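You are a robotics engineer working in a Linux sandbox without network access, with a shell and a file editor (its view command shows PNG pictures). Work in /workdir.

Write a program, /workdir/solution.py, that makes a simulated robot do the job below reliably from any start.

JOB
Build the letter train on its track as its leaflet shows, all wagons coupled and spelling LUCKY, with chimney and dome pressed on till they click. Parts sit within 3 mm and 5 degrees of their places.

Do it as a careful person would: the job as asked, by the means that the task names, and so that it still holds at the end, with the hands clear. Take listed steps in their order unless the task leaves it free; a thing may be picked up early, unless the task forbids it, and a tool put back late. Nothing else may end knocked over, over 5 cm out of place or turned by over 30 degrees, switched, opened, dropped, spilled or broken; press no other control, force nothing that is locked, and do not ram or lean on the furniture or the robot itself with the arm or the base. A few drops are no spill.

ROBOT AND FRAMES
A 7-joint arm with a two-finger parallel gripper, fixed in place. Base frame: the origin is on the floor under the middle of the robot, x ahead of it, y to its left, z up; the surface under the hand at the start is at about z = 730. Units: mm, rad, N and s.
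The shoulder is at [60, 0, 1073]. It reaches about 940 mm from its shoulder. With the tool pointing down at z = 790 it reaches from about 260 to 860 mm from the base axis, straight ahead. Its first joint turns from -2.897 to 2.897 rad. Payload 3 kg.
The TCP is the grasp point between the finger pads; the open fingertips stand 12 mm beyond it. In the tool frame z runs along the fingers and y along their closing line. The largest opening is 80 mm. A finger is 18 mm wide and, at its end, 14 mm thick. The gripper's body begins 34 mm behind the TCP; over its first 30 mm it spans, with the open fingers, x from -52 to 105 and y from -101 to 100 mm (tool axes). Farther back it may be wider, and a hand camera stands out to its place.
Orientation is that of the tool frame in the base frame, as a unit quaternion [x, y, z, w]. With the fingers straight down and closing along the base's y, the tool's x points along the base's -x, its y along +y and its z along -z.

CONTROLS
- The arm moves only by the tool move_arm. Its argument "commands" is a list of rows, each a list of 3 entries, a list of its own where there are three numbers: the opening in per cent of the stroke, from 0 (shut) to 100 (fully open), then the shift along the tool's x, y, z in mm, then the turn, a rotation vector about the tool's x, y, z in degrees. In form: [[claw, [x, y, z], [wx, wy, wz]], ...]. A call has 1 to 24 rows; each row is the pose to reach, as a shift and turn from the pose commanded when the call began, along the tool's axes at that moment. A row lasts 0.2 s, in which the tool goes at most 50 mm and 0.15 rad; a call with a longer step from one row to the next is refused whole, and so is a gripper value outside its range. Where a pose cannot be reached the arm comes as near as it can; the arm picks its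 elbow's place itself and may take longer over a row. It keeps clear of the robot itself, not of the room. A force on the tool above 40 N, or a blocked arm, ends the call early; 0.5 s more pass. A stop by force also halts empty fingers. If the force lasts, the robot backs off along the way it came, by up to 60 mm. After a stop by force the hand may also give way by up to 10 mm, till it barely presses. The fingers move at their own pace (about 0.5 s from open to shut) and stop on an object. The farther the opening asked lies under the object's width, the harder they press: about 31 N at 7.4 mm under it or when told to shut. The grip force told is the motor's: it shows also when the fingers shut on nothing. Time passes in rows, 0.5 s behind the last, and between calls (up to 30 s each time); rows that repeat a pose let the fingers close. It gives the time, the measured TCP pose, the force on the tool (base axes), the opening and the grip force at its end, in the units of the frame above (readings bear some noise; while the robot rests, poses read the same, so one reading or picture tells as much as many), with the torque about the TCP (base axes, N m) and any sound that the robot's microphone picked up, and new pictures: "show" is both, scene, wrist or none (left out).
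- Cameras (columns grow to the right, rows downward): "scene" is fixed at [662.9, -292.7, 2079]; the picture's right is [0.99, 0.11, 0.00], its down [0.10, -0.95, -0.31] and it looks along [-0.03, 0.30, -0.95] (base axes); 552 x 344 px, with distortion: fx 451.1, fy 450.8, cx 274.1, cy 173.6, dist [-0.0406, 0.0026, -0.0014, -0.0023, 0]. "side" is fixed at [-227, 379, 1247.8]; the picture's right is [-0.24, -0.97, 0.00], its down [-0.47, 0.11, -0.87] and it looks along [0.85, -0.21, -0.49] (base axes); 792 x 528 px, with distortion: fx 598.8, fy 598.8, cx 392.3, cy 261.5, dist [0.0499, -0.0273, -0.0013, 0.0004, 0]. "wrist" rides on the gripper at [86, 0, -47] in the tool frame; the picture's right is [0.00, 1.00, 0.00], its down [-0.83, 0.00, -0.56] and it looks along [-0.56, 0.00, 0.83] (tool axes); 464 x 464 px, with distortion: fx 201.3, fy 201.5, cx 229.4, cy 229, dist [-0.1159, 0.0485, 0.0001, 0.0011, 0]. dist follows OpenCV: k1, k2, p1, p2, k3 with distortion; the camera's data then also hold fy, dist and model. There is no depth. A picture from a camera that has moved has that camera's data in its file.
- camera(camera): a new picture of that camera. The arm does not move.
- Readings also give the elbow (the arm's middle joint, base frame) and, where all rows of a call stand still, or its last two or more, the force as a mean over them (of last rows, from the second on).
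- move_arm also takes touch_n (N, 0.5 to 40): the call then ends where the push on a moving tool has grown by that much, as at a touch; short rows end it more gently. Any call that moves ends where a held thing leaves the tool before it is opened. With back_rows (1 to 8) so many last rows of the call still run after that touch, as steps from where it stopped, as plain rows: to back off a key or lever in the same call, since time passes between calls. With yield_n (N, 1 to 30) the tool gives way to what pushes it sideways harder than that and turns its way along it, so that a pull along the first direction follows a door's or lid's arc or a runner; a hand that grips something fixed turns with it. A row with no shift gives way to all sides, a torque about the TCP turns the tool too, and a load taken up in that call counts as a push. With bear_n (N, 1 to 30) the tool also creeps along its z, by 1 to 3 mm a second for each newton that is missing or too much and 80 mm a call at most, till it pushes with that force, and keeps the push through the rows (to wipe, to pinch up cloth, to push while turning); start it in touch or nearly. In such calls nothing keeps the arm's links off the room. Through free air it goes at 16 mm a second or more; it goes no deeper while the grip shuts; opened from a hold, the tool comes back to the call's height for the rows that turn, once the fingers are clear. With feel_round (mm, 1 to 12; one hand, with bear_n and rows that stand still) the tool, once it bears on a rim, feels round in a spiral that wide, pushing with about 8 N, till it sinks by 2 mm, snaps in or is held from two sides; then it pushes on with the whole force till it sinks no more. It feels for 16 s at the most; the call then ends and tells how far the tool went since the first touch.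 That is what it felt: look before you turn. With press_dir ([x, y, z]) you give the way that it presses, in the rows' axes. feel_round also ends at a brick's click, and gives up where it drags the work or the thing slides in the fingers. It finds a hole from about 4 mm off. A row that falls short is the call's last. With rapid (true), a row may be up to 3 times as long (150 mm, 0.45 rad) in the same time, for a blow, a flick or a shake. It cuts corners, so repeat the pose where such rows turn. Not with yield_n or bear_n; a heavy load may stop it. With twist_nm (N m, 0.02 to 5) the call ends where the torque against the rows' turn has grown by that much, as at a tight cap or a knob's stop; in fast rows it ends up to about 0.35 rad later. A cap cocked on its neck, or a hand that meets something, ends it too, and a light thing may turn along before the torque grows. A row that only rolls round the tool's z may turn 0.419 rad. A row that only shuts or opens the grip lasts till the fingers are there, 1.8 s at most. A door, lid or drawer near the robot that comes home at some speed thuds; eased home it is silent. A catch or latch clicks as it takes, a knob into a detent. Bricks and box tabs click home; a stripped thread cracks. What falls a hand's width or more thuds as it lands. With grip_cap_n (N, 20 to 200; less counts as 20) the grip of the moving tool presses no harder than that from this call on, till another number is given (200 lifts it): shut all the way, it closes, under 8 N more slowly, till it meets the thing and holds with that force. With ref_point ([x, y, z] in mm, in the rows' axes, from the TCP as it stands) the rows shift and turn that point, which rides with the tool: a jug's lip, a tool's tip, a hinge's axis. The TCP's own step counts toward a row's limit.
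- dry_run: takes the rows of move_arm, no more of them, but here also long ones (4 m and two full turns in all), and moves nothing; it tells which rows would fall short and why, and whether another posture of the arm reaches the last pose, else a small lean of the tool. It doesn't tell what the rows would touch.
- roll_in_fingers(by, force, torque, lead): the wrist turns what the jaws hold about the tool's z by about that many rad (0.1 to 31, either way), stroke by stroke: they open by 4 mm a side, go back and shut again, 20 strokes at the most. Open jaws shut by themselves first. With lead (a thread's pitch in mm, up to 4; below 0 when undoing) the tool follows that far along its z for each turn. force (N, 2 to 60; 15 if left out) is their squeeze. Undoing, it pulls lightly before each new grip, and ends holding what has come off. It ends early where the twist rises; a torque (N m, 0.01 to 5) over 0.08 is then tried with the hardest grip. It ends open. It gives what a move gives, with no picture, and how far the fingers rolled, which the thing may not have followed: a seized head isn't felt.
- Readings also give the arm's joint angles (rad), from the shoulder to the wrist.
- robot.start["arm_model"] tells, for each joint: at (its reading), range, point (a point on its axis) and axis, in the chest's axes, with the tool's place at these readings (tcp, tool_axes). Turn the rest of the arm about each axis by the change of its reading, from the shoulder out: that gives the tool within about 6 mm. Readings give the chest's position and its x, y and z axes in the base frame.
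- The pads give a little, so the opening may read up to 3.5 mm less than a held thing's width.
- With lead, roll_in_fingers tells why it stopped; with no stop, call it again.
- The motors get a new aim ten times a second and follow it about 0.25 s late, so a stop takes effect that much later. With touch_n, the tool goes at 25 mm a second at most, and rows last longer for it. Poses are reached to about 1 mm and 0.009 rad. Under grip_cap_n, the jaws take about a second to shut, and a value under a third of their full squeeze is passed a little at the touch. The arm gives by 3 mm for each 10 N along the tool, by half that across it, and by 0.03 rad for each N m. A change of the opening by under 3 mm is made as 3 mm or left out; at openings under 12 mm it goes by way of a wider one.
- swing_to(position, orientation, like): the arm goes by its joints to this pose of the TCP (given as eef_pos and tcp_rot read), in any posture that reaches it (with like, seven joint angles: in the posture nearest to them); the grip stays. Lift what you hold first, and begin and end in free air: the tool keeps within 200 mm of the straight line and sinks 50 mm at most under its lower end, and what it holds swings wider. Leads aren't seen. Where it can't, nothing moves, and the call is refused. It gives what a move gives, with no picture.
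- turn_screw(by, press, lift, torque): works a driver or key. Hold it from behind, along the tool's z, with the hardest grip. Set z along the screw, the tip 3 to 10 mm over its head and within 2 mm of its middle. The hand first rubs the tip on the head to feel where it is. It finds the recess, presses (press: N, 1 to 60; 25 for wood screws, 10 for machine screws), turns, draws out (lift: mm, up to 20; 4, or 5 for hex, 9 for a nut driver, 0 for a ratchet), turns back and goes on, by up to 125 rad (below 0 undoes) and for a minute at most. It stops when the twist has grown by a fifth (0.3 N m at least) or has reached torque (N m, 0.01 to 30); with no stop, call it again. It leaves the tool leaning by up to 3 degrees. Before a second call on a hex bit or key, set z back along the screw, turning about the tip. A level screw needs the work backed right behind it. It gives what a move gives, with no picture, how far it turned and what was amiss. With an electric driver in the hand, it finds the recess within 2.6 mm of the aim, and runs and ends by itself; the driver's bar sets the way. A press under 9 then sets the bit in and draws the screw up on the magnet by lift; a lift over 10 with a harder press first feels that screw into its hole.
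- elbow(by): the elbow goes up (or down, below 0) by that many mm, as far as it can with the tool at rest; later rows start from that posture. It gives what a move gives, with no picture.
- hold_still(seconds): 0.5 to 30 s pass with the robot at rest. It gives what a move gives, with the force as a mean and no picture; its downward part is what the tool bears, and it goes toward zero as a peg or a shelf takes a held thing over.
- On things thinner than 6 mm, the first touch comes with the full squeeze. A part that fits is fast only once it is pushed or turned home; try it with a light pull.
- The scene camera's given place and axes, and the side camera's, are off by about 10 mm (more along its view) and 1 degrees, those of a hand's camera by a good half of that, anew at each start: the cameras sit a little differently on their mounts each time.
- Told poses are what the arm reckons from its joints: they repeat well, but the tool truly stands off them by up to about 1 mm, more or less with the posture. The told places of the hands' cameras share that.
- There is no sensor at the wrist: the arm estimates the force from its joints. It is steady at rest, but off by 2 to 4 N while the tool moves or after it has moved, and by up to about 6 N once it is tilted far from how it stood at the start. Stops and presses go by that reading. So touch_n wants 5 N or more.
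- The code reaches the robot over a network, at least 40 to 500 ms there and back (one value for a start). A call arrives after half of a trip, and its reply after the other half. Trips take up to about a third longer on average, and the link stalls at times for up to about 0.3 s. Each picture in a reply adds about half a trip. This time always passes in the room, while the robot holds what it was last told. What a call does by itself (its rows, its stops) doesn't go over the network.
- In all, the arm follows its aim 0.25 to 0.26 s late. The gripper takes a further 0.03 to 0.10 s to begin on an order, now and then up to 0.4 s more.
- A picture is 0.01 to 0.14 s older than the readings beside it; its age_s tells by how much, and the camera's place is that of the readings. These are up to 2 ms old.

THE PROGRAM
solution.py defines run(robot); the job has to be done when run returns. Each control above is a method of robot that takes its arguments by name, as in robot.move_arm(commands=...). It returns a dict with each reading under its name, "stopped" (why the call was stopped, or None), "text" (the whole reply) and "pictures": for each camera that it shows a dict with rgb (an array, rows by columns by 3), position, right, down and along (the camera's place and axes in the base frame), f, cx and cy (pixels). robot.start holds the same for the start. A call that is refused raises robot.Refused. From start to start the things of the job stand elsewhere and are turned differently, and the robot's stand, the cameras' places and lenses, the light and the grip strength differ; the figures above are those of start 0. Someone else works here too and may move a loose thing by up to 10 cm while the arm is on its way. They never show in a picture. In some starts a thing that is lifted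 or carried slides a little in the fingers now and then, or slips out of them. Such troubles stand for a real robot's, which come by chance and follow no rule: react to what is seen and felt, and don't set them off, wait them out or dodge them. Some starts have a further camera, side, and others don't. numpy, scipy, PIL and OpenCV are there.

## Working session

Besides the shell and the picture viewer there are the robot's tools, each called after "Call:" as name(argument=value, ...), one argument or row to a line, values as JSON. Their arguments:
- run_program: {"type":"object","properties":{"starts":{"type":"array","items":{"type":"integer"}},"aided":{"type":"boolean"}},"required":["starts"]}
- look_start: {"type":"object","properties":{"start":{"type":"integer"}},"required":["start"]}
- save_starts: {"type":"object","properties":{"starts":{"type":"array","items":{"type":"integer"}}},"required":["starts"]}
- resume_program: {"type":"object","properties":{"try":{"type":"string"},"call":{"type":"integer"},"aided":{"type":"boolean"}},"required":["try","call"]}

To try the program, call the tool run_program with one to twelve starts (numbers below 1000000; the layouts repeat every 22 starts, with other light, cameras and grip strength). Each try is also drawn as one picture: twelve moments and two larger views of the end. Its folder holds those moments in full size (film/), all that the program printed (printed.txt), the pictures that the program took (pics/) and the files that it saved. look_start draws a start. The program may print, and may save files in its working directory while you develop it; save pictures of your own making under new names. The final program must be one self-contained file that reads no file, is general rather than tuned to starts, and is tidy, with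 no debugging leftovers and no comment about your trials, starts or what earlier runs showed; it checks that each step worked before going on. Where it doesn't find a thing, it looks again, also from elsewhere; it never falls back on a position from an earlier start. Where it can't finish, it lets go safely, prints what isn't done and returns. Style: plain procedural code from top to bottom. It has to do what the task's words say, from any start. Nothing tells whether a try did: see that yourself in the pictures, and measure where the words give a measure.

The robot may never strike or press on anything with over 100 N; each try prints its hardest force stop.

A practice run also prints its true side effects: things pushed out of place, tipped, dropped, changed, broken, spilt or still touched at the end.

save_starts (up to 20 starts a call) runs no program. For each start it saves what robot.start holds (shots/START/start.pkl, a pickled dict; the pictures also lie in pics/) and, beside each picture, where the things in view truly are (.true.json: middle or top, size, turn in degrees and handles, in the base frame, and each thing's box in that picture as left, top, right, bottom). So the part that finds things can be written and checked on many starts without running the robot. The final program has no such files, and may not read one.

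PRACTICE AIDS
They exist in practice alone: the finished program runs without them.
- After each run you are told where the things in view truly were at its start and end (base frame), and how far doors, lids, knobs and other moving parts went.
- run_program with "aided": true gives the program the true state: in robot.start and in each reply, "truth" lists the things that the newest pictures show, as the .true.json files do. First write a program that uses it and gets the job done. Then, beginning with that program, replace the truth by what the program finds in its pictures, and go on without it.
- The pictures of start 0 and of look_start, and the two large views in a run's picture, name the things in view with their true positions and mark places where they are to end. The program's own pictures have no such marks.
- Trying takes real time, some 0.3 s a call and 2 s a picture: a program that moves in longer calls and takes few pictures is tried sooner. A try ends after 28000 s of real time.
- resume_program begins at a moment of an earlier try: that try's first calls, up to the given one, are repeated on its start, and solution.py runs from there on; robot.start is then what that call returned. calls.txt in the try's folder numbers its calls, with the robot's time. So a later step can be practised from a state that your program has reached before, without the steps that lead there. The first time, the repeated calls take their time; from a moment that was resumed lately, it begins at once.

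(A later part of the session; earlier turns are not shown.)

```bash
cd /workdir; grep -n "REVIEW" runs/028_start225/log.txt | cut -c1-520; awk '/^== Y/{n++} n>=1' runs/028_start225/log.txt | grep -v "settle\|refit\|rolled\|move_arm" | head -110 | cut -c1-170
```

```text
654:REVIEW chassis [0.1 1.1 1.3] | wagon [ 0.5 -0.4  0.3] | wagon [-0.  -0.2 -0.1] | wagon [-0.5  0.  -0.2] | wagon [ 0.3  0.7 -0.1] | wagon [ 0.4  0.7 -0.4] | boiler [-0.4  1.2 -0.9] | cab [-0.2  0.5 -2. ] | roof [0.2 0.2 1.6] | chimney [0.6 0.1 0.6] | dome [0.5 0.  0.7] | L [0.2 0.4 0. ] | U [0.1 0.7 0.4] | C [-0.2  0.2  0.8] | K [-0.1  0.4  0.5] | Y [0.  0.5 0.5]
696:REVIEW chassis [-0.5  1.1  1.3] | wagon [ 0.1 -0.7 -0.1] | wagon [-0.8 -0.4 -0.2] | wagon [-1.6  0.2 -0.2] | wagon [-2.3  0.7 -0.3] | wagon [-2.5  0.6 -0.5] | boiler [ 0.2  1.7 -1.3] | cab [ 0.   1.  -1.8] | roof [-0.7  0.4  1.2] | chimney [ 0.2 -0.4  1. ] | dome [ 0.1 -0.4  1. ] | L [-0.4  0.7  0.3] | U [-0.4  0.6  0.3] | C [-0.3  0.6  0.6] | K [-0.   0.7  0.2] | Y [-0.2  0.6  0.3]
765:REVIEW chassis [-0.2  1.9  1. ] | wagon [-0.3 -0.4  0.3] | wagon [-1.1 -0.3  0.3] | wagon [-2.  -0.  -0.1] | wagon [-1.1  0.3  0.3] | wagon [-2.1  0.3 -0. ] | boiler [-0.8  1.5 -0.4] | cab NO [-0.8  1.3 -0.6] | roof NO [   8.5 -140.6  -80.5] | chimney [0.3 0.3 0. ] | dome [0.2 0.2 0.3] | L [-0.3  0.5  0.6] | U [-0.4  0.5  0.5] | C [-0.2  0.4  1. ] | K [0.3 0.4 0.4] | Y [-0.1  0.5  0.6]
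857:REVIEW chassis [-0.9  0.8  0.4] | wagon [-0.3 -0.8  0.8] | wagon [-1.  -0.7  1. ] | wagon [-2.2 -0.3  1. ] | wagon [-1.4 -0.1  1.4] | wagon [-2.5 -0.1  1.2] | boiler [-0.   0.9  0.5] | cab [-0.1  0.5  0.2] | roof [ 0.6 -0.3  1.1] | chimney [-0.2  0.4 -0.2] | dome [-0.3  0.6  0.1] | L [-0.4  0.5  0.7] | U [-0.3  0.5  0.5] | C [-0.3  0.4  0.8] | K [0.4 0.5 0.4] | Y [-0.1  0.5  0.5]
893:REVIEW chassis [-0.9  1.5  0.5] | wagon [-0.3 -0.5  0.6] | wagon [-1.1 -0.4  0.6] | wagon [-2.  -0.2  0.4] | wagon [-1.1 -0.   1. ] | wagon [-2.2  0.1  0.7] | boiler [0.  1.2 0.1] | cab [-0.4  1.1 -0. ] | roof [ 0.5 -0.2  1.3] | chimney [-0.4  0.1  0. ] | dome [-0.6  0.1  0.2] | L [-0.3  0.6  0.5] | U [-0.3  0.6  0.5] | C [-0.3  0.3  1. ] | K [0.4 0.4 0.4] | Y [-0.2  0.6  0.5]
932:REVIEW chassis [-0.4  0.7  0.5] | wagon [-0.1 -0.9  0.4] | wagon [-1.  -0.6  0.4] | wagon [-1.5 -0.2  0.4] | wagon [-0.5  0.3  0.6] | wagon [-1.5  0.2  0.5] | boiler [-0.1  0.3  0.1] | cab [-0.5 -0.   0.1] | roof [ 0.6 -0.3  0.9] | chimney [-0.   0.2  0.2] | dome [-0.2  0.3  0.4] | L [-0.4  0.4  0.6] | U [-0.3  0.5  0.6] | C [-0.3  0.5  0.7] | K [0.4 0.6 0.3] | Y [-0.2  0.5  0.4]
== Y #647 t1442 real 1965
  examine Y #647
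   -> True [415.3 594.7 768.2] up [ 0. -0.  1.] [ 0.18 -0.03  0.17] [-0.1 -0.1  0.1]
  plan Y cost 2.3 y[0. 1. 0.] z[-0.26  0.   -0.97] at[ 0.9  0.  32.4] w13.7 o23 tw0 lean 14 q[0.98 0.92 0.01 1.41 0.25 0.97 0.83] places 1 2.0s
  pick #653
   -> True width 13.9 for 13.7
  in hand True [ 0.17 -0.16  0.24] [-0.3  0.1 -0.3]
  place wagon [ 0. -0. 28.] up[-0. -0.  1.] lean 14 q[ 1.22  1.13 -0.01  1.   -0.29  0.95 -1.75]
  lower #662
    in hand True [ 0.42 -0.05  0.58] [ 0.  -0.2  0.1]
    in hand True [-0.11  0.1  -0.19] [ 0.2 -0.1 -0.3]
   -> True [-0.15 -0.56  0.7 ] [-0.2 -0.3  0.1]
  drawn 1.0 0.3
  let_go #674
  examine Y #676
   -> True [373.3 732.2 797.1] up [-0.  0.  1.] [-0.05  0.38 -0.52] [ 0.1  0.1 -0.2]
== done [-0.06  0.38  0.38] [ -0.1  -0.2 179.7]
review #684
  find_track #684
   -> True
  track moved [-0.23 -0.14  0.18] [-0.  0.  0.] at [-108.73    4.53   -0.07] [-0. -0.  0.]
REVIEW chassis [0.1 1.1 1.3] | wagon [ 0.5 -0.4  0.3] | wagon [-0.  -0.2 -0.1] | wagon [-0.5  0.  -0.2] | wagon [ 0.3  0.7 -0.1] | wagon [ 0.4  0.7 -0.4] | boiler [-0.4  
true_up #716
 -> False
move_track #716
  shift [101.67  -0.    -0.  ]
  push_track #716
    find_track #725
     -> True
    track moved [-0.6  -1.64  0.18] [ 0.   0.  -0.3] at [-9.85  2.96  0.13] [ 0.   0.  -0.3]
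   -> True
review #735
  find_track #735
   -> True
  track moved [-0.27 -0.01 -0.04] [ 0.  -0.1 -0. ] at [-10.13   2.95   0.08] [ 0.  -0.  -0.3]
REVIEW chassis [-0.5  1.1  1.3] | wagon [ 0.1 -0.7 -0.1] | wagon [-0.8 -0.4 -0.2] | wagon [-1.6  0.2 -0.2] | wagon [-2.3  0.7 -0.3] | wagon [-2.5  0.6 -0.5] | boiler [ 0.
true_up #774
  plan K cost 2.7 y[ 0. -1.  0.] z[ 0.26  0.   -0.97] at[-1.1  0.  40.7] w13.7 o23 tw0 lean 15 q[ 1.19  1.14 -0.01  0.95 -0.29  0.98 -1.77] places 1 0.7s
  pick #774
   -> True width 13.9 for 13.7
  drawn -1.6 0.5
  let_go #782
 -> True
review #784
  find_track #784
   -> True
  track moved [ 0.34  0.19 -0.56] [-0.  0. -0.] at [-9.79  3.13 -0.48] [ 0.   0.  -0.3]
  put_aside #851
    examine roof #851
     -> True [108.8 736.2 830.3] up [-0. -0.  1.] [0.18 0.56 0.55] [-0.5  0.4  0. ]
    plan roof cost 3.8 y[0. 1. 0.] z[ 0.  0. -1.] at[ 0.   0.  15.3] w47.8 o57 tw0 lean 0 q[ 1.51  0.86 -0.    1.36 -0.    0.92  1.54] places 220 6.2s
    pick #857
     -> True width 46.8 for 47.8
    in hand True [-0.24  0.33 -0.4 ] [ 0.  -0.1 -0.1]
    place engine board [99. 51. 17.] up[-0.  0.  1.] lean 0 q[ 1.48  0.66 -0.    2.   -0.    0.48  1.37]
    lower #870
      in hand True [ 0.1  -0.24  0.1 ] [ 0.1 -0.2  0.1]
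      in hand True [-0.04 -0.16 -0.01] [ 0.  0. -0.]
     -> True [-0.2  -0.09  0.47] [-0.  -0.2  0.1]
    let_go #879
    examine roof #881
     -> True [113.3 595.1 749.1] up [ 0. -0.  1.] [-0.21 -0.42  0.12] [-0.2  0.2  0.1]
REVIEW chassis [-0.2  1.9  1. ] | wagon [-0.3 -0.4  0.3] | wagon [-1.1 -0.3  0.3] | wagon [-2.  -0.  -0.1] | wagon [-1.1  0.3  0.3] | wagon [-2.1  0.3 -0. ] | boiler [-0.
== cab #888 t2033 real 2530
  examine cab #888
   -> True [109.  735.9 796.7] up [0. 0. 1.] [0.02 0.02 0.6 ] [ 0.2 -0.4 -0.1]
  plan cab cost 1.7 y[0. 1. 0.] z[ 0.  0. -1.] at[ 0.   0.  33.9] w37.7 o47 tw0 lean 0 q[ 1.51  0.92 -0.    1.34 -0.    0.88 -1.6 ] places 1 0.3s
  pick #894
   -> True width 37.9 for 37.7
  in hand True [0.09 0.05 0.21] [ 0.1  0.1 -0. ]
  place chassis [31. -0. 28.] up[-0.  0.  1.] lean 3 q[ 1.5   0.88  0.    1.44  0.01  0.76 -1.61]
  lower #904
    in hand True [-0.17  0.04 -0.35] [ 0.2 -0.3 -0. ]
    in hand True [0.11 0.21 0.3 ] [-0.   0.3 -0. ]
   -> True [ 0.32 -0.22  1.14] [-0.1  0.  -0.1]
  drawn -0.6 -0.6
  let_go #912
  examine cab #914
   -> True [109.2 735.8 796.7] up [-0.  0.  1.] [-0.04 -0.05 -0.83] [2.7 0.5 0.5]
== done [-0.24  0.1   0.2 ] [   0.4   -1.4 -179.8]
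== roof #921 t2102 real 2596
  examine roof #921
   -> True [113.3 595.2 749.4] up [-0.    0.01  1.  ] [-0.01  0.06  0.27] [ -0.1   0.3 180. ]
  plan roof cost 3.2 y[0. 1. 0.] z[ 0.  0. -1.] at[ 0.   0.  15.3] w47.8 o57 tw0 lean 0 q[ 1.48  0.66 -0.    2.   -0.01  0.49  1.38] places 1 0.4s
  pick #928
   -> True width 46.8 for 47.8
  in hand True [ 0.03 -0.05  0.02] [0.1 0.1 0.1]
  place cab [-0. -0. 52.] up[-0.  0.  1.] lean 0 q[ 1.5   0.86 -0.    1.35 -0.    0.93  1.53]
  lower #936
    in hand True [0.08 0.35 0.15] [0.2 0.1 0.2]
    in hand True [-0.07 -0.17 -0.07] [-0.3  0.  -0.1]
   -> True [ 0.06 -0.18  0.44] [-0.1  0.2 -0.1]
  drawn -0.6 -0.6
  let_go #944
  examine roof #946
   -> True [109.  735.8 830.4] up [0. 0. 1.] [-0.22 -0.01  0.21] [ 0.3  0.1 -0.1]
== done [0.22 0.07 0.93] [  0.4   0.3 179.6]
review #953
  find_track #953
   -> True
  track moved [ 0.14  0.21 -0.72] [-0.1  0.1  0. ] at [-9.65  3.35 -1.2 ] [-0.1  0.1 -0.3]
REVIEW chassis [-0.9  0.8  0.4] | wagon [-0.3 -0.8  0.8] | wagon [-1.  -0.7  1. ] | wagon [-2.2 -0.3  1. ] | wagon [-1.4 -0.1  1.4] | wagon [-2.5 -0.1  1.2] | boiler [-0.
true_up #979
  plan K cost 2.8 y[ 0. -1.  0.] z[ 0.26  0.   -0.97] at[-1.1  0.  40.7] w13.7 o23 tw0 lean 15 q[ 1.19  1.14 -0.01  0.95 -0.29  0.98 -1.77] places 1 0.4s
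  pick #979
   -> True width 13.9 for 13.7
  drawn 0.2 0.2
  let_go #986
 -> True
review #988
```

```bash
cd /workdir; awk '/^== dome/{n++} n==1' runs/028_start224/log.txt | sed -n 14,50p | cut -c1-170; awk '/^== dome/{n++} n==2' runs/028_start224/log.txt | sed -n 1,32p | cut -c1-170;  sed -n 725,750p runs/028_start225/log.txt | cut -c1-170
```

```text
  in hand True [-0.17 -0.23 -0.26] [ 0.   0.1 -0. ]
  place boiler [11. -0. 41.] up[ 0. -0.  1.] lean 1 q[ 1.56  0.8  -0.    1.5  -0.01  0.86 -1.42]
  lower #440
      refit dome pic133x1 m29 p0.70 s0.63 e0.81 [-0.02  0.14 -0.02] [ 0. -0. -0.]
    in hand True [0.15 0.09 0.25] [-0.  -0.1 -0. ]
      refit dome pic134x1 m30 p0.72 s0.64 e0.78 [-0.    0.24  0.  ] [ 0. -0. -0.]
    in hand True [ 0.01 -0.11  0.02] [-0.  0.  0.]
    refit track pic134x1 m1112 p0.62 s0.21 e0.94 [-0.03 -0.23  0.01] [ 0.  -0.  -0.1]
    refit boiler pic134x1 m39 p0.91 s0.10 e0.64 [ 0.75 -0.64 -0.16] [ 0.3  0.1 -1.6]
    settle 5 [-0.3  -0.09  0.1 ] 0.15
    #450 t941 move_arm z836.5 F[-2.2 -0.1  0.4] w15.9 stopped in row 4: the force on the tool changed by as much a 
      refit dome pic135x1 m24 p0.70 s0.59 e0.69 [ 0.16 -0.26  0.25] [ 0.1 -0.  -0. ]
    in hand True [0.17 0.51 0.24] [ 0. -0.  0.]
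    refit track pic135x1 m1152 p0.61 s0.21 e1.00 [-0.14  0.04  0.09] [ 0.  0. -0.]
    refit boiler pic135x1 m12 p0.92 s0.02 e0.97 [ 0.   -0.24 -0.04] [ 0.2 -0.  -1.2]
    settle 5 [-0.51 -0.39  0.28] 0.29
    #458 t954 move_arm z836.5 F[-1.   0.1 -0.5] w15.9 stopped in row 6: the force on the tool changed by as much a 
      refit dome pic136x1 m22 p0.68 s0.57 e0.72 [-0.17  0.09 -0.24] [ 0.   0.1 -0. ]
    in hand True [-0.29 -0.36 -0.49] [-0.  -0.2 -0. ]
    refit track pic136x1 m1186 p0.61 s0.22 e0.99 [-0.11 -0.19 -0.01] [ 0.  0. -0.]
    refit boiler pic136x1 m10 p0.94 s0.01 e0.92 [ 0.   -0.54 -0.03] [ 0.2 -0.  -0.7]
    settle 4 [-0.14  0.08 -0.08] 0.31
    #465 t964 move_arm z836.5 F[-0.5 -0.8 -0.1] w15.9 stopped in row 6: the force on the tool changed by as much a 
      refit dome pic137x1 m24 p0.70 s0.58 e0.73 [-0.02  0.05 -0.03] [ 0.  0. -0.]
    in hand True [0.12 0.05 0.21] [0.  0.1 0. ]
    refit track pic137x1 m1164 p0.58 s0.22 e0.99 [-0.09 -0.17  0.08] [ 0.  0. -0.]
    refit boiler pic137x1 m13 p0.92 s0.03 e0.83 [ 0.   -0.03 -0.02] [ 0.1 -0.  -0.1]
    settle 1 [ 0.14  0.16 -0.26] 0.25
    #469 t970 move_arm z836.3 F[-1.6  1.4  0.2] w15.9 stopped in row 6: the force on the tool changed by as much a 
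      refit dome pic138x1 m33 p0.73 s0.63 e0.91 [ 0.   -0.12  0.  ] [-0.  -0.1 -0. ]
    in hand True [0.   0.15 0.03] [-0.   0.1  0. ]
    refit track pic138x1 m1188 p0.60 s0.22 e0.98 [-0.07  0.15  0.1 ] [ 0.  0. -0.]
    refit boiler pic138x1 m23 p0.85 s0.05 e0.81 [-0.55  0.71  0.05] [ 0.  -0.   0.6]
    settle 5 [-0.6   0.32  0.92] 0.26
    #477 t983 move_arm z836.5 F[-0.5  0.6  0.6] w15.9 stopped in row 7: the force on the tool changed by as much a 
      refit dome pic139x1 m29 p0.71 s0.62 e0.79 [-0.09  0.36 -0.16] [ 0.1 -0.  -0. ]
    in hand True [-0.09 -0.44 -0.16] [ 0.1 -0.  -0. ]
== dome #544 t1121 real 1620
  examine dome #544
    refit dome pic162x3 m58 p0.95 s0.90 e0.73 [-0.26 -0.16  0.65] [-0.2 -1.5 -7.7]
   -> True [653.6 470.7 756.7] up [0.02 0.01 1.  ] [-0.26 -0.16  0.65] [-0.2 -1.5 -7.7]
  plan dome cost 3.4 y[0. 1. 0.] z[ 0.  0. -1.] at[-1.   0.  14.6] w17.1 o26 tw0 lean 1 q[ 0.67  1.09 -0.    1.16 -0.03  0.88 -1.79] places 1 1.5s
  pick #550
    refit dome pic163x1 m48 p0.81 s0.87 e0.65 [-0.28 -0.23 -0.39] [ 0.3 -0.  -0.1]
    settle 2 [ 0.21  0.43 -0.64] 0.63
    #556 t1150 move_arm z761.7 F[-1.   1.8 -1.5] w26.5  
   -> True width 15.4 for 17.1
    refit dome pic164x1 m25 p0.72 s0.62 e0.64 [-0.1   0.03 -0.21] [ 0.  -0.2  0. ]
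  in hand True [-0.15 -0.03 -0.22] [0.  0.2 0. ]
  place boiler [11.  0. 41.] up[0. 0. 1.] lean 1 q[ 1.56  0.77 -0.    1.56 -0.    0.78 -1.55]
  lower #559
      refit dome pic165x1 m29 p0.70 s0.63 e0.80 [-0.04  0.05 -0.06] [ 0.  -0.1 -0. ]
    in hand True [ 0.09 -0.03  0.15] [ 0.  -0.1 -0. ]
      refit dome pic166x1 m31 p0.68 s0.63 e0.89 [ 0.01 -0.01  0.02] [-0.  -0.1 -0. ]
    in hand True [0.06 0.06 0.08] [-0. -0. -0.]
    refit track pic166x1 m1037 p0.59 s0.20 e0.98 [-0.07 -0.14 -0.01] [ 0.  0. -0.]
    refit boiler pic166x1 m16 p0.97 s0.03 e0.77 [ 0.    0.08 -0.04] [-0.  -0.   0.1]
    settle 1 [-0.15  0.25  0.52] 0.26
    #566 t1168 move_arm z831.3 F[-0.6  0.7 -1.8] w15.4  
   -> True [-0.77  0.05 -0.69] [ 0.1  0.2 -0.1]
  let_go #566
  examine dome #568
    refit dome pic169x3 m60 p0.98 s0.83 e0.83 [ 0.88 -0.32 -0.93] [ 1.7 -1.  -0.6]
   -> True [ 66.9 708.7 825. ] up [0.01 0.   1.  ] [ 0.88 -0.32 -0.93] [ 1.7 -1.  -0.6]
  refit track pic169x3 m2055 p0.77 s0.32 e0.94 [ 0.03 -0.24 -0.05] [-0.  0.  0.]
  rolled chassis by 0.0 to -0.1 6.2s
  refit boiler pic169x3 m181 p0.93 s0.41 e0.65 [ 0.06 -0.54  0.04] [-0.6 -0.3 -0. ]
  press_home #576
    settle 1 [-0.1  -0.2  -0.75] 0.3
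  refit wagon pic254x8 m226 p0.68 s0.41 e0.67 [ 0.32 -0.4   0.52] [-0.1 -0.1 -0.3]
  rolled wagon by 0.6 to -1.9 1.5s
  refit wagon pic254x8 m211 p0.71 s0.34 e0.70 [-0.25 -0.38  0.48] [-0.3  0.   0.6]
  refit boiler pic254x8 m119 p0.95 s0.29 e0.59 [-0.   -1.25  0.69] [-2.3 -0.6 -0.8]
  refit boiler pic257x3 m174 p0.83 s0.41 e0.61 [-0.21  0.41 -0.02] [1.5 0.8 0.8]
  refit boiler pic260x3 m173 p0.89 s0.40 e0.65 [-0.37  0.44  0.13] [1.1 0.5 0.2]
  refit cab pic260x8 m46 p1.00 s0.05 e0.63 [-0.03 -0.58  0.74] [-0.1 -0.3  1.4]
  refit cab pic263x3 m76 p0.99 s0.07 e0.73 [-0.28  0.39 -0.27] [ 0.1  0.3 -1. ]
  refit cab pic266x3 m73 p0.99 s0.05 e0.78 [0.01 0.3  0.2 ] [ 0.4 -0.1  0.1]
  refit L pic266x8 m204 p0.98 s0.61 e0.69 [ 0.21 -0.26  0.76] [ 0.1 -0.  -0. ]
  refit U pic266x8 m259 p0.80 s0.66 e0.68 [ 0.19 -0.11  0.73] [ 0.1  0.1 -0. ]
  refit C pic266x8 m325 p0.97 s0.84 e0.71 [ 0.28 -0.2   0.5 ] [-0.  -0.2 -0.1]
  refit K pic266x8 m240 p0.99 s0.71 e0.61 [-0.15 -0.43 -0.5 ] [ 0.1  0.5 -0.3]
  refit Y pic266x8 m271 p0.98 s0.70 e0.72 [0.23 0.33 0.69] [-0.1  0.   0.6]
  put_aside #851
    examine roof #851
      refit roof pic269x3 m152 p0.46 s0.61 e0.85 [0.18 0.56 0.55] [-0.5  0.4  0. ]
     -> True [108.8 736.2 830.3] up [-0. -0.  1.] [0.18 0.56 0.55] [-0.5  0.4  0. ]
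    plan roof cost 3.8 y[0. 1. 0.] z[ 0.  0. -1.] at[ 0.   0.  15.3] w47.8 o57 tw0 lean 0 q[ 1.51  0.86 -0.    1.36 -0.    0.92  1.54] places 220 6.2s
    pick #857
      refit roof pic270x1 m208 p0.94 s0.49 e0.95 [-0.34 -0.14 -0.12] [ 0.3  0.3 -0.1]
      settle 5 [ 0.2   0.34 -0.09] 0.17
      #867 t1994 move_arm z843.5 F[-0.6 -0.1 -0.1] w56.9  
     -> True width 46.8 for 47.8
      refit roof pic271x1 m158 p0.79 s0.47 e0.92 [-0.26 -0.33 -0.41] [ 0.   0.1 -0.1]
    in hand True [-0.24  0.33 -0.4 ] [ 0.  -0.1 -0.1]
```

```bash
cd /workdir; cat > dev/pk.py <<'E'
import re,glob,sys,collections
rows=[]
for f in sorted(glob.glob('/workdir/runs/02[678]_*/log.txt')):
    L=open(f).read().split('\n');step=None;i=0
    for i,l in enumerate(L):
        m=re.match(r'== (\w+) #',l)
        if m: step=m.group(1)
        m=re.match(r'\s+place (boiler|chassis|cab|wagon|track) ',l)
        if m:
            base=m.group(1);j=i+2;blk=[]
            while j<len(L) and not re.match(r'\s{3,5}-> ',L[j]): blk.append(L[j]);j+=1
            pk=sum('stopped' in b for b in blk)
            r=[b for b in blk if re.match(r'\s+refit %s pic'%base,b) and not b.startswith('      ')]
            rows.append((step,base,f.split('/')[-2],pk,L[j].strip()[:8],r[0].strip() if r else ''))
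for s in sys.argv[1:]:
    R=[r for r in rows if r[0]==s]
    print(s,len(R),'with pecks',sum(r[3]>0 for r in R))
    if s in('dome','chimney'):
        for r in R: print('  ',r[2][4:],r[3],r[4],r[5][18:])
E
python dev/pk.py dome chimney boiler cab roof wagon L U C K Y; sed -n '/^def refit/,/^def update/p;/^def hold_of/,/^def /p;/^def follow_track/,/^def follow_vehicle/p' src/*.py; grep -n "def is_sound" -A8 src/*.py
```

```text
dome 31 with pecks 3
   start125 3 -> True  0x1 m6 p1.00 s0.02 e0.38 [-0.78  0.19  0.07] [-0.1  0.   0.2]
   start128 0 -> True  0x1 m224 p0.81 s0.39 e0.74 [0.14 0.11 0.08] [-0.1 -0.3  0. ]
   start129 0 -> True  9x1 m186 p0.95 s0.29 e0.72 [-0.19  0.41  0.07] [ 0.5 -0.2 -0.1]
   start130 0 -> False 
   start130 0 -> True  4x1 m13 p0.89 s0.03 e0.64 [ 0.    0.03 -0.09] [ 0.  -0.1 -0.2]
   start131 0 -> True  6x1 m29 p0.86 s0.09 e0.45 [ 0.25 -0.23 -0.17] [ 0.1 -0.1  0.5]
   start134 0 -> True  6x1 m223 p0.85 s0.43 e0.69 [-0.05  0.62  0.07] [ 1.  -0.  -0.2]
   start135 0 -> True  0x1 m187 p0.81 s0.35 e0.65 [0.3  0.19 0.36] [ 0.2 -0.1  0.2]
   start143 0 -> True  9x1 m16 p0.82 s0.05 e0.43 [ 0.3  -0.17 -0.13] [ 0.1 -0.  -1. ]
   start129 0 -> True  4x1 m188 p0.82 s0.43 e0.59 [-0.16  0.35 -0.  ] [ 0.6  0.1 -0.2]
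   start144 1 -> True  0x1 m187 p0.80 s0.36 e0.66 [ 0.23 -0.04  0.17] [ 0.  -0.4  0.1]
   start146 0 -> True  5x1 m25 p1.00 s0.06 e0.57 [ 0.47  0.31 -0.09] [-0.1 -0.1  0.3]
   start148 0 -> True  7x1 m19 p0.89 s0.05 e0.55 [ 0.23 -0.17 -0.17] [ 0.  -0.1  0. ]
   start150 0 -> True  6x1 m230 p0.83 s0.40 e0.74 [-0.14  0.2   0.29] [ 0.4  0.  -0. ]
   start152 0 -> True  0x1 m223 p0.84 s0.38 e0.75 [-0.26 -0.12  0.43] [-0.2 -0.4 -0.1]
   start155 0 -> True  5x1 m18 p0.89 s0.05 e0.53 [ 1.37 -0.55 -0.2 ] [ 0.2  0.1 -0.6]
   start157 0 -> True  0x1 m28 p0.93 s0.07 e0.59 [ 0.5   0.23 -0.12] [ 0.1 -0.  -0.8]
   start160 0 -> True  0x1 m7 p1.00 s0.02 e0.49 [ 0.   -0.05 -0.04] [ 0.  -0.  -0.2]
   start162 0 -> True  1x1 m-0 p0.00 s0.00 e0.00 [0. 0. 0.] [0. 0. 0.]
   start220 0 -> True  5x1 m206 p0.97 s0.35 e0.69 [-0.    0.51  0.12] [0.5 0.  0.3]
   start224 8 -> False 4x1 m39 p0.91 s0.10 e0.64 [ 0.75 -0.64 -0.16] [ 0.3  0.1 -1.6]
   start224 0 -> True  6x1 m16 p0.97 s0.03 e0.77 [ 0.    0.08 -0.04] [-0.  -0.   0.1]
   start225 0 -> True  1x1 m20 p0.82 s0.06 e0.54 [ 0.45  0.07 -0.05] [-0.1  0.   0.4]
   start227 0 -> True  2x1 m38 p0.90 s0.10 e0.61 [ 0.71 -0.3  -0.17] [ 0.2 -0.  -1.2]
   start229 0 -> True  2x1 m16 p0.80 s0.05 e0.43 [ 0.97 -0.21 -0.09] [ 0.1  0.1 -0.1]
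   start230 0 -> True  9x1 m-0 p0.00 s0.00 e0.00 [0. 0. 0.] [0. 0. 0.]
   start232 0 -> True  6x1 m25 p0.98 s0.07 e0.52 [ 0.14 -0.27 -0.02] [ 0.1 -0.  -0.6]
   start233 0 -> True  6x1 m14 p0.83 s0.04 e0.49 [-0.88  0.19  0.06] [-0.  -0.1  0.1]
   start235 0 -> True  5x1 m23 p0.93 s0.07 e0.46 [ 0.45  0.46 -0.2 ] [-0.1 -0.1  0.1]
   start237 0 -> True  6x1 m215 p0.89 s0.43 e0.65 [0.02 0.72 0.01] [ 0.3 -0.1  0.4]
   start241 0 -> True  9x1 m26 p0.88 s0.07 e0.62 [-0.    0.04  0.03] [-0.1 -0.   0.8]
chimney 30 with pecks 1
   start125 0 -> True  8x1 m170 p1.00 s0.40 e0.56 [0.6  0.32 0.12] [ 0.5 -0.3  0. ]
   start128 0 -> True  6x1 m181 p0.99 s0.38 e0.61 [ 0.74 -0.06  0.28] [-0.1 -0.1  0.4]
   start129 0 -> True  9x1 m110 p0.94 s0.36 e0.38 [-0.52  1.09 -0.12] [-0.1  0.  -0.7]
   start130 0 -> True  2x1 m355 p0.81 s0.87 e0.64 [0.78 0.58 0.02] [ 0.5 -0.3 -0.5]
   start131 0 -> True  8x1 m140 p0.97 s0.32 e0.54 [0.34 0.15 0.2 ] [ 0.  -0.1 -0.1]
   start134 0 -> True  4x1 m189 p1.00 s0.39 e0.65 [-0.49 -0.69  0.13] [-0.2 -0.1  0.7]
   start135 0 -> True  8x1 m143 p0.97 s0.30 e0.59 [-1.1  -0.82  0.03] [-0.1  0.1  0.2]
   start143 0 -> True  7x1 m323 p0.84 s0.99 e0.54 [0.03 1.06 0.49] [ 0.8 -0.3 -1.1]
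   start129 0 -> True  4x1 m165 p1.00 s0.36 e0.58 [-0.7   0.02  0.02] [ 0.1 -0.1 -0.1]
   start144 0 -> True  0x1 m90 p0.84 s0.19 e0.58 [0.8  0.75 0.48] [ 0.1 -0.6  0.6]
   start146 0 -> True  2x1 m270 p0.98 s0.56 e0.71 [0.46 0.28 0.22] [ 1.   0.  -0.3]
   start148 0 -> True  4x1 m124 p0.88 s0.23 e0.62 [0.   0.37 0.33] [ 0.  -0.1  0.3]
   start150 0 -> True  9x1 m172 p0.99 s0.35 e0.62 [ 0.33 -0.61  0.16] [-0.3 -0.1 -0.4]
   start152 1 -> True  2x1 m408 p0.86 s0.99 e0.73 [ 0.3  -0.39  0.36] [-0.6  0.1  0.3]
   start155 0 -> True  2x1 m322 p0.65 s0.84 e0.71 [-0.15 -0.61  0.33] [0.9 0.1 0.3]
   start157 0 -> True  7x1 m149 p0.94 s0.35 e0.57 [0.03 0.53 0.53] [ 0.4 -0.3  0.2]
   start160 0 -> True  7x1 m170 p0.98 s0.36 e0.60 [ 0.12 -0.03  0.15] [-0.2  0.  -0.3]
   start162 0 -> True  1x1 m145 p0.98 s0.27 e0.65 [-0.34 -0.27  0.05] [-0.   0.1  0.3]
   start220 0 -> True  2x1 m181 p0.99 s0.34 e0.66 [-0.12 -0.06  0.61] [-0.1 -0.1  0.3]
   start224 0 -> True  1x1 m189 p1.00 s0.37 e0.68 [-0.04 -0.55  0.2 ] [-0.3 -0.2 -0.8]
   start225 0 -> True  8x1 m163 p0.96 s0.36 e0.58 [0.62 0.26 0.42] [-0.2 -0.1 -0. ]
   start227 0 -> True  9x1 m231 p0.98 s0.69 e0.43 [-0.08  0.56  0.61] [-0.  -0.2  0.3]
   start229 0 -> False 
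   start229 0 -> True  9x1 m77 p0.94 s0.36 e0.25 [-0.87 -0.28 -0.62] [-0.2 -0.6 -1.4]
   start230 0 -> True  6x1 m178 p0.99 s0.37 e0.61 [ 0.33 -0.45  0.32] [ 0.2 -0.1 -0. ]
   start232 0 -> True  2x1 m94 p0.86 s0.20 e0.56 [0.05 0.07 0.23] [ 0.  -0.3  0.4]
   start233 0 -> True  3x1 m163 p0.98 s0.37 e0.58 [ 0.89 -0.67  0.32] [-0.5 -0.3 -0.3]
   start235 0 -> True  2x1 m161 p0.96 s0.34 e0.61 [-0.72 -0.35 -0.01] [ 0.3 -0.1  0.5]
   start237 0 -> True  3x1 m300 p0.71 s0.76 e0.67 [-0.24 -0.19  0.05] [ 0.2 -0.1  0. ]
   start241 0 -> True  9x1 m183 p0.97 s0.36 e0.65 [0.58 0.19 0.18] [ 0.5 -0.2 -0.1]
boiler 33 with pecks 8
cab 53 with pecks 24
roof 33 with pecks 2
wagon 164 with pecks 15
L 29 with pecks 1
U 31 with pecks 7
C 31 with pecks 6
K 30 with pecks 2
Y 31 with pecks 5
def refit(cell, thing, views, firm=None, reaches=(5, 4, 3, 2, 2)):
    """A fit of a thing about where it is thought to be; None if the views don't show that place."""
    model, others = thing.model, placed(cell, thing)
    views = facing(views, model, thing.pose, 6)
    if views:
        pose = refine(model, thing.pose, views, others, firm, reaches)
        return judge(model, pose, views, others, gather_evidence(views, model, others, middle_of(thing)))


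def update(cell, thing, views, firm=None):
def hold_of(thing):
    """How firmly a thing that others sit on is held to its known pose."""
    return stiffness((.3, 1, .4), (.1, .05, .15)) if thing.model.flat else stiffness((1.5, 1.5, .4), (.5, .5, 1.5))


def shift_track(cell, track, pose):
def follow_track(cell, views):
    """Finds the track again if it has been shoved a little to one side."""
    track = named(cell, "track")[0]
    fit = refit(cell, track, views, hold_of(track))
    if fit and fit.edges < .65:
        shoved = refit(cell, track, views, stiffness((.5, 5, .3), (.06, .06, 2)), (14, 10, 8, 6, 4, 3, 2, 2))
        if shoved.edges > max(fit.edges + .15, .6):
            shift_track(cell, track, shoved.pose)


def follow_vehicle(cell, vehicle, views):
src/e_look.py:65:def is_sound(fit):
src/e_look.py-66-    """Whether enough of a thing's edges are found; the better its paint shows, the fewer will do."""
src/e_look.py-67-    return fit is not None and fit.edges > (
src/e_look.py-68-        .52 if fit.shown < .15 else np.interp(fit.paint, (.1, .2, .7, .9), (.6, .45, .45, .36)))
src/e_look.py-69-
src/e_look.py-70-
src/e_look.py-71-def is_belied(fit):
src/e_look.py-72-    """Whether the pictures show the place of a thing, and not the thing."""
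src/e_look.py-73-    return fit is not None and fit.paint < 0 and (fit.shown > .3 and fit.edges < .45 or fit.shown > .15 and fit.edges < .3)
```

```bash
cd /workdir; sed -i "s/if s in('dome','chimney'):/if 1:/" dev/pk.py; python dev/pk.py cab | awk '$2>0 || 1' | grep -v start129 ; python dev/pk.py boiler U C Y wagon | awk '$2>0'
```

```text
cab 53 with pecks 24
   start125 0 -> True  0x1 m-33 p-0.86 s0.08 e0.00 [0. 0. 0.] [0. 0. 0.]
   start128 0 -> True  8x1 m72 p1.00 s0.06 e0.80 [ 0.04 -0.17 -0.06] [-0.  -0.   0.3]
   start130 0 -> True  4x1 m-43 p-1.00 s0.09 e0.00 [0. 0. 0.] [0. 0. 0.]
   start131 0 -> True  0x1 m226 p0.83 s0.28 e0.78 [-0.07  0.01 -0.1 ] [-0.3  0.3 -0.1]
   start134 1 -> True  4x1 m-41 p-1.00 s0.09 e0.00 [0. 0. 0.] [0. 0. 0.]
   start135 0 -> True  00x1 m31 p-1.00 s0.00 e0.76 [-1.03 -0.67 -0.05] [-0.  -0.  -0.3]
   start143 0 -> True  13x1 m219 p0.84 s0.27 e0.78 [-0.17  0.08  0.08] [-0.2  0.4 -0.4]
   start144 0 -> True  00x1 m-3 p-0.16 s0.09 e0.63 [0.37 0.   0.  ] [ 0.   0.  -0.5]
   start144 3 -> True  07x1 m-46 p-1.00 s0.10 e0.00 [0. 0. 0.] [0. 0. 0.]
   start146 0 -> True  2x1 m84 p1.00 s0.09 e0.77 [ 0.09  0.63 -0.17] [ 0.1  0.  -0. ]
   start148 1 -> True  24x1 m293 p0.83 s0.31 e0.91 [-0.26 -0.14 -0.01] [-0.1  0.1 -0.1]
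   start150 0 -> True  9x1 m276 p0.86 s0.30 e0.90 [-0.13 -0.09 -0.07] [ 0.   0.1 -0. ]
   start152 0 -> True  2x1 m273 p0.85 s0.29 e0.89 [ 0.21  0.2  -0.02] [-0.1  0.  -0.1]
   start155 0 -> True  2x1 m15 p-0.66 s0.09 e0.82 [-0.02 -0.28 -0.08] [-0.   0.  -0.3]
   start157 0 -> True  07x1 m16 p-0.50 s0.13 e0.69 [ 0.15 -0.26  0.03] [ 0.  -0.1 -0.1]
   start160 0 -> True  07x1 m268 p0.84 s0.29 e0.87 [-0.41 -0.07  0.16] [ 0.1 -0.   0. ]
   start162 0 -> True  11x1 m266 p0.82 s0.30 e0.86 [-0.16 -0.01  0.03] [-0.  -0.1 -0.1]
   start220 0 -> True  2x1 m254 p0.85 s0.27 e0.94 [0.3  0.13 0.18] [-0.   0.  -0.2]
   start224 0 -> True  9x1 m231 p0.83 s0.27 e0.86 [ 0.04 -0.2   0.04] [ 0.   0.1 -0.3]
   start225 0 -> True  00x1 m82 p1.00 s0.11 e0.71 [ 0.1   0.47 -0.13] [0.1 0.4 0.2]
   start225 0 -> True  83x1 m119 p0.72 s0.13 e0.75 [ 0.07  0.22 -0.04] [-1.2  0.2  0. ]
   start227 0 -> True  9x1 m42 p1.00 s0.10 e0.28 [ 0.34  0.16 -0.05] [-0.  -0.  -0.1]
   start229 0 -> True  06x1 m189 p0.78 s0.26 e0.74 [-0.09  0.12  0.1 ] [ 0.1 -0.1  0.1]
   start230 0 -> True  6x1 m43 p0.85 s0.10 e0.43 [ 0.41 -0.02 -0.13] [ 0.   0.  -0.5]
   start232 0 -> True  2x1 m-3 p-0.56 s0.06 e0.62 [0.8  0.6  0.03] [ 0.  -0.1  0.7]
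   start233 0 -> True  23x1 m79 p0.98 s0.09 e0.68 [-0.02 -0.34 -0.01] [-0.   0.6 -0. ]
   start235 0 -> True  2x1 m33 p-0.33 s0.09 e0.83 [ 0.31 -0.09 -0.1 ] [ 0.1  0.1 -0.4]
   start237 0 -> True  9x1 m-7 p-0.42 s0.09 e1.12 [-0.04 -0.23  0.  ] [ 0.   0.  -0.3]
   start241 0 -> True  9x1 m275 p0.86 s0.31 e0.87 [-0.26 -0.2  -0.06] [ 0.2 -0.1  0.1]
boiler 33 with pecks 8
   start129 1 -> True  52x1 m657 p0.94 s0.98 e0.63 [ 0.08 -0.26  0.48] [ 0.6 -0.   0.1]
   start130 1 -> False 
   start135 1 -> True  0x1 m205 p0.81 s0.21 e0.94 [-0.96 -0.04  0.13] [-0.   0.5  0.1]
   start129 3 -> True  11x1 m286 p0.59 s0.70 e0.54 [-0.4  -0.29  0.2 ] [0.1 0.5 0.1]
   start144 8 -> False 90x1 m196 p0.67 s0.98 e0.20 [-0.68 -0.31  0.1 ] [0.2 0.7 0.7]
   start144 1 -> True  89x1 m479 p0.87 s1.01 e0.46 [-0.2   2.74  2.65] [ 0.2 -0.4 -2.7]
   start162 1 -> True  00x1 m149 p0.89 s0.15 e1.00 [-0.49  0.2   0.15] [0.  0.1 0.2]
   start237 1 -> True  8x1 m712 p0.91 s0.97 e0.78 [ 0.09 -0.33  0.34] [-0.1  0.1 -0.2]
U 31 with pecks 7
   start130 1 -> False 
   start152 1 -> True  x1 m452 p0.94 s0.84 e0.83 [1.34 0.42 0.07] [ 0.4 -0.1  0. ]
   start155 1 -> True  x1 m469 p0.93 s0.88 e0.81 [-0.04  0.13  0.05] [ 0.2 -0.1 -0.1]
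   start160 1 -> False 
   start160 1 -> True  x1 m456 p0.93 s0.91 e0.73 [-0.06  0.05  0.16] [ 0.1  0.1 -0. ]
   start229 2 -> True  x1 m355 p0.77 s0.78 e0.67 [-0.82  0.44  0.38] [-0.3  0.3  0.3]
   start235 1 -> True  x1 m406 p0.92 s0.81 e0.76 [ 0.16 -0.22  0.03] [ 0.4 -0.1  0.3]
C 31 with pecks 6
   start129 1 -> False 
   start130 2 -> True  x1 m228 p0.76 s0.46 e0.73 [ 0.16 -0.37  0.08] [ 0.1 -0.3  0.3]
   start131 1 -> True  x1 m323 p0.85 s0.52 e0.86 [-0.49 -0.31  0.15] [-0.  -0.1 -0. ]
   start129 1 -> True  x1 m297 p0.77 s0.51 e0.87 [0.66 0.1  0.33] [ 0.1 -0.   1.1]
   start225 1 -> True  x1 m268 p0.76 s0.41 e0.91 [0.83 0.21 0.17] [0.  0.2 0.2]
   start235 1 -> True  x1 m232 p0.73 s0.51 e0.68 [ 1.17 -0.1   0.1 ] [-0.4 -0.   0.1]
Y 31 with pecks 5
   start129 8 -> False x1 m356 p0.89 s0.62 e0.78 [ 0.07  0.04 -0.1 ] [0.1 0.1 0.2]
   start150 2 -> True  x1 m374 p0.85 s0.58 e0.90 [ 0.18 -0.05  0.12] [-0.1 -0.   0.1]
   start229 1 -> False 
   start229 2 -> True  x1 m352 p0.91 s0.84 e0.53 [-0.76  0.34  0.36] [-0.   0.2 -0.2]
   start233 2 -> True  x1 m380 p0.85 s0.86 e0.61 [-0.06 -0.15  0.5 ] [-0.2 -0.2  0.1]
wagon 164 with pecks 15
   start128 1 -> False 
   start129 1 -> False 
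   start131 1 -> True  1 m1028 p0.35 s0.28 e0.94 [-0.01  0.03  0.02] [-0. -0. -0.]
   start135 1 -> True  1 m739 p0.40 s0.14 e0.74 [-0.   -0.07 -0.03] [-0. -0.  0.]
   start143 3 -> True  1 m1578 p0.42 s0.19 e1.09 [-0.05 -0.33  0.1 ] [ 0. -0.  0.]
   start129 1 -> True  1 m1650 p0.59 s0.32 e1.09 [ 0.02 -0.5  -0.1 ] [-0.1 -0.  -0. ]
   start144 8 -> False 1 m969 p0.62 s0.30 e0.28 [-0.    1.48  0.18] [ 0.  -0.  -0.2]
   start144 5 -> True  1 m1272 p0.63 s0.23 e0.88 [-0.01 -0.06  0.03] [ 0. -0. -0.]
   start144 1 -> True  1 m606 p0.26 s0.29 e0.91 [0.14 0.21 0.04] [-0.  -0.1 -0. ]
   start144 8 -> False x1 m351 p0.34 s0.24 e0.04 [ 0.   -0.44  0.09] [ 0.  -0.  -0.1]
   start144 7 -> False x1 m670 p0.36 s0.23 e0.97 [-0.    0.17 -0.04] [ 0. -0. -0.]
   start144 5 -> True  x1 m979 p0.41 s0.33 e0.89 [0.01 0.03 0.02] [ 0. -0.  0.]
   start157 1 -> True  1 m1797 p0.49 s0.48 e1.00 [ 0.26 -0.18 -0.01] [-0. -0. -0.]
   start225 1 -> True  1 m1644 p0.51 s0.16 e1.12 [ 0.11 -0.05 -0.06] [-0.  0.  0.]
   start229 1 -> True  1 m858 p0.29 s0.40 e0.92 [ 0.12 -0.21 -0.84] [-0. -0.  0.]
```

```bash
cd /workdir; grep -c "plan .* None" runs/02[2-8]_*/log.txt | grep -v ":0"; echo; grep -h "plan .* tw-\?[1-9]" runs/02[4-8]_*/log.txt | cut -c1-120 | sort | uniq -c | sort -rn | head -20; echo; grep -H "plan .* cost [5-9][0-9]\." runs/02[4-8]_*/log.txt | cut -c1-150 | head -20; grep -n "REVIEW" -B1 -A3 dev/z_dev.py | cut -c1-250
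```

```text
runs/022_start33/log.txt:23
runs/022_start40/log.txt:2
runs/023_start111/log.txt:16
runs/023_start121/log.txt:1
runs/024_start118/log.txt:8
runs/024_start122/log.txt:8
runs/026_start143/log.txt:1
runs/028_start231/log.txt:31

      4   plan wagon cost 78.8 y[0. 1. 0.] z[-0.97  0.   -0.26] at[43.1  0.  19.2] w10.0 o58 tw-16 lean 44 q[ 0.07  1.4  -0.02  
      2   plan wagon cost 78.9 y[0. 1. 0.] z[-0.97  0.   -0.26] at[43.1  0.  19.2] w10.0 o58 tw-16 lean 44 q[ 0.07  1.41 -0.02  
      2   plan roof cost 35.7 y[ 0. -1.  0.] z[ 0.5   0.   -0.87] at[-4.   0.  17.3] w47.8 o76 tw24 lean 34 q[ 1.04  1.36 -0.02 
      2   plan U cost 26.4 y[-1.  0.  0.] z[ 0.   -0.87  0.5 ] at[ 0.  10.2 -3.1] w46.0 o68 tw16 lean 27 q[-0.07  1.44 -0.02  0.

runs/026_start143/log.txt:  plan wagon cost 78.8 y[0. 1. 0.] z[-0.97  0.   -0.26] at[43.1  0.  19.2] w10.0 o58 tw-16 lean 44 q[ 0.07  1.4  -0.02  0.71
runs/026_start143/log.txt:  plan wagon cost 78.8 y[0. 1. 0.] z[-0.97  0.   -0.26] at[43.1  0.  19.2] w10.0 o58 tw-16 lean 44 q[ 0.07  1.4  -0.02  0.71
runs/026_start143/log.txt:  plan wagon cost 78.8 y[0. 1. 0.] z[-0.97  0.   -0.26] at[43.1  0.  19.2] w10.0 o58 tw-16 lean 44 q[ 0.07  1.4  -0.02  0.71
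runs/028_start231/log.txt:  plan wagon cost 78.8 y[0. 1. 0.] z[-0.97  0.   -0.26] at[43.1  0.  19.2] w10.0 o58 tw-16 lean 44 q[ 0.07  1.4  -0.02  0.7 
runs/028_start231/log.txt:  plan wagon cost 78.9 y[0. 1. 0.] z[-0.97  0.   -0.26] at[43.1  0.  19.2] w10.0 o58 tw-16 lean 44 q[ 0.07  1.41 -0.02  0.7 
runs/028_start231/log.txt:  plan wagon cost 78.9 y[0. 1. 0.] z[-0.97  0.   -0.26] at[43.1  0.  19.2] w10.0 o58 tw-16 lean 44 q[ 0.07  1.41 -0.02  0.7 
81-_wrap('drag_end', lambda c, t, e, b: _log('drag', e, round(b, 1)), None, 0)
82:_wrap('review', None, lambda r, m, c, t, steps: (_log('REVIEW', ' | '.join(f'{p.name} {"" if p.seated else "NO "}' + ('' if p.pose is None or p.seat.base.pose is None else str(untwist(inverse(p.seat.base.pose @ p.seat.offset) @ p.pose)[:3].round(1
83-_wrap('set_up', None, lambda r, *a: setattr(_D, 'cell', r), 0)
84-_run = run
85-def run(robot):
```

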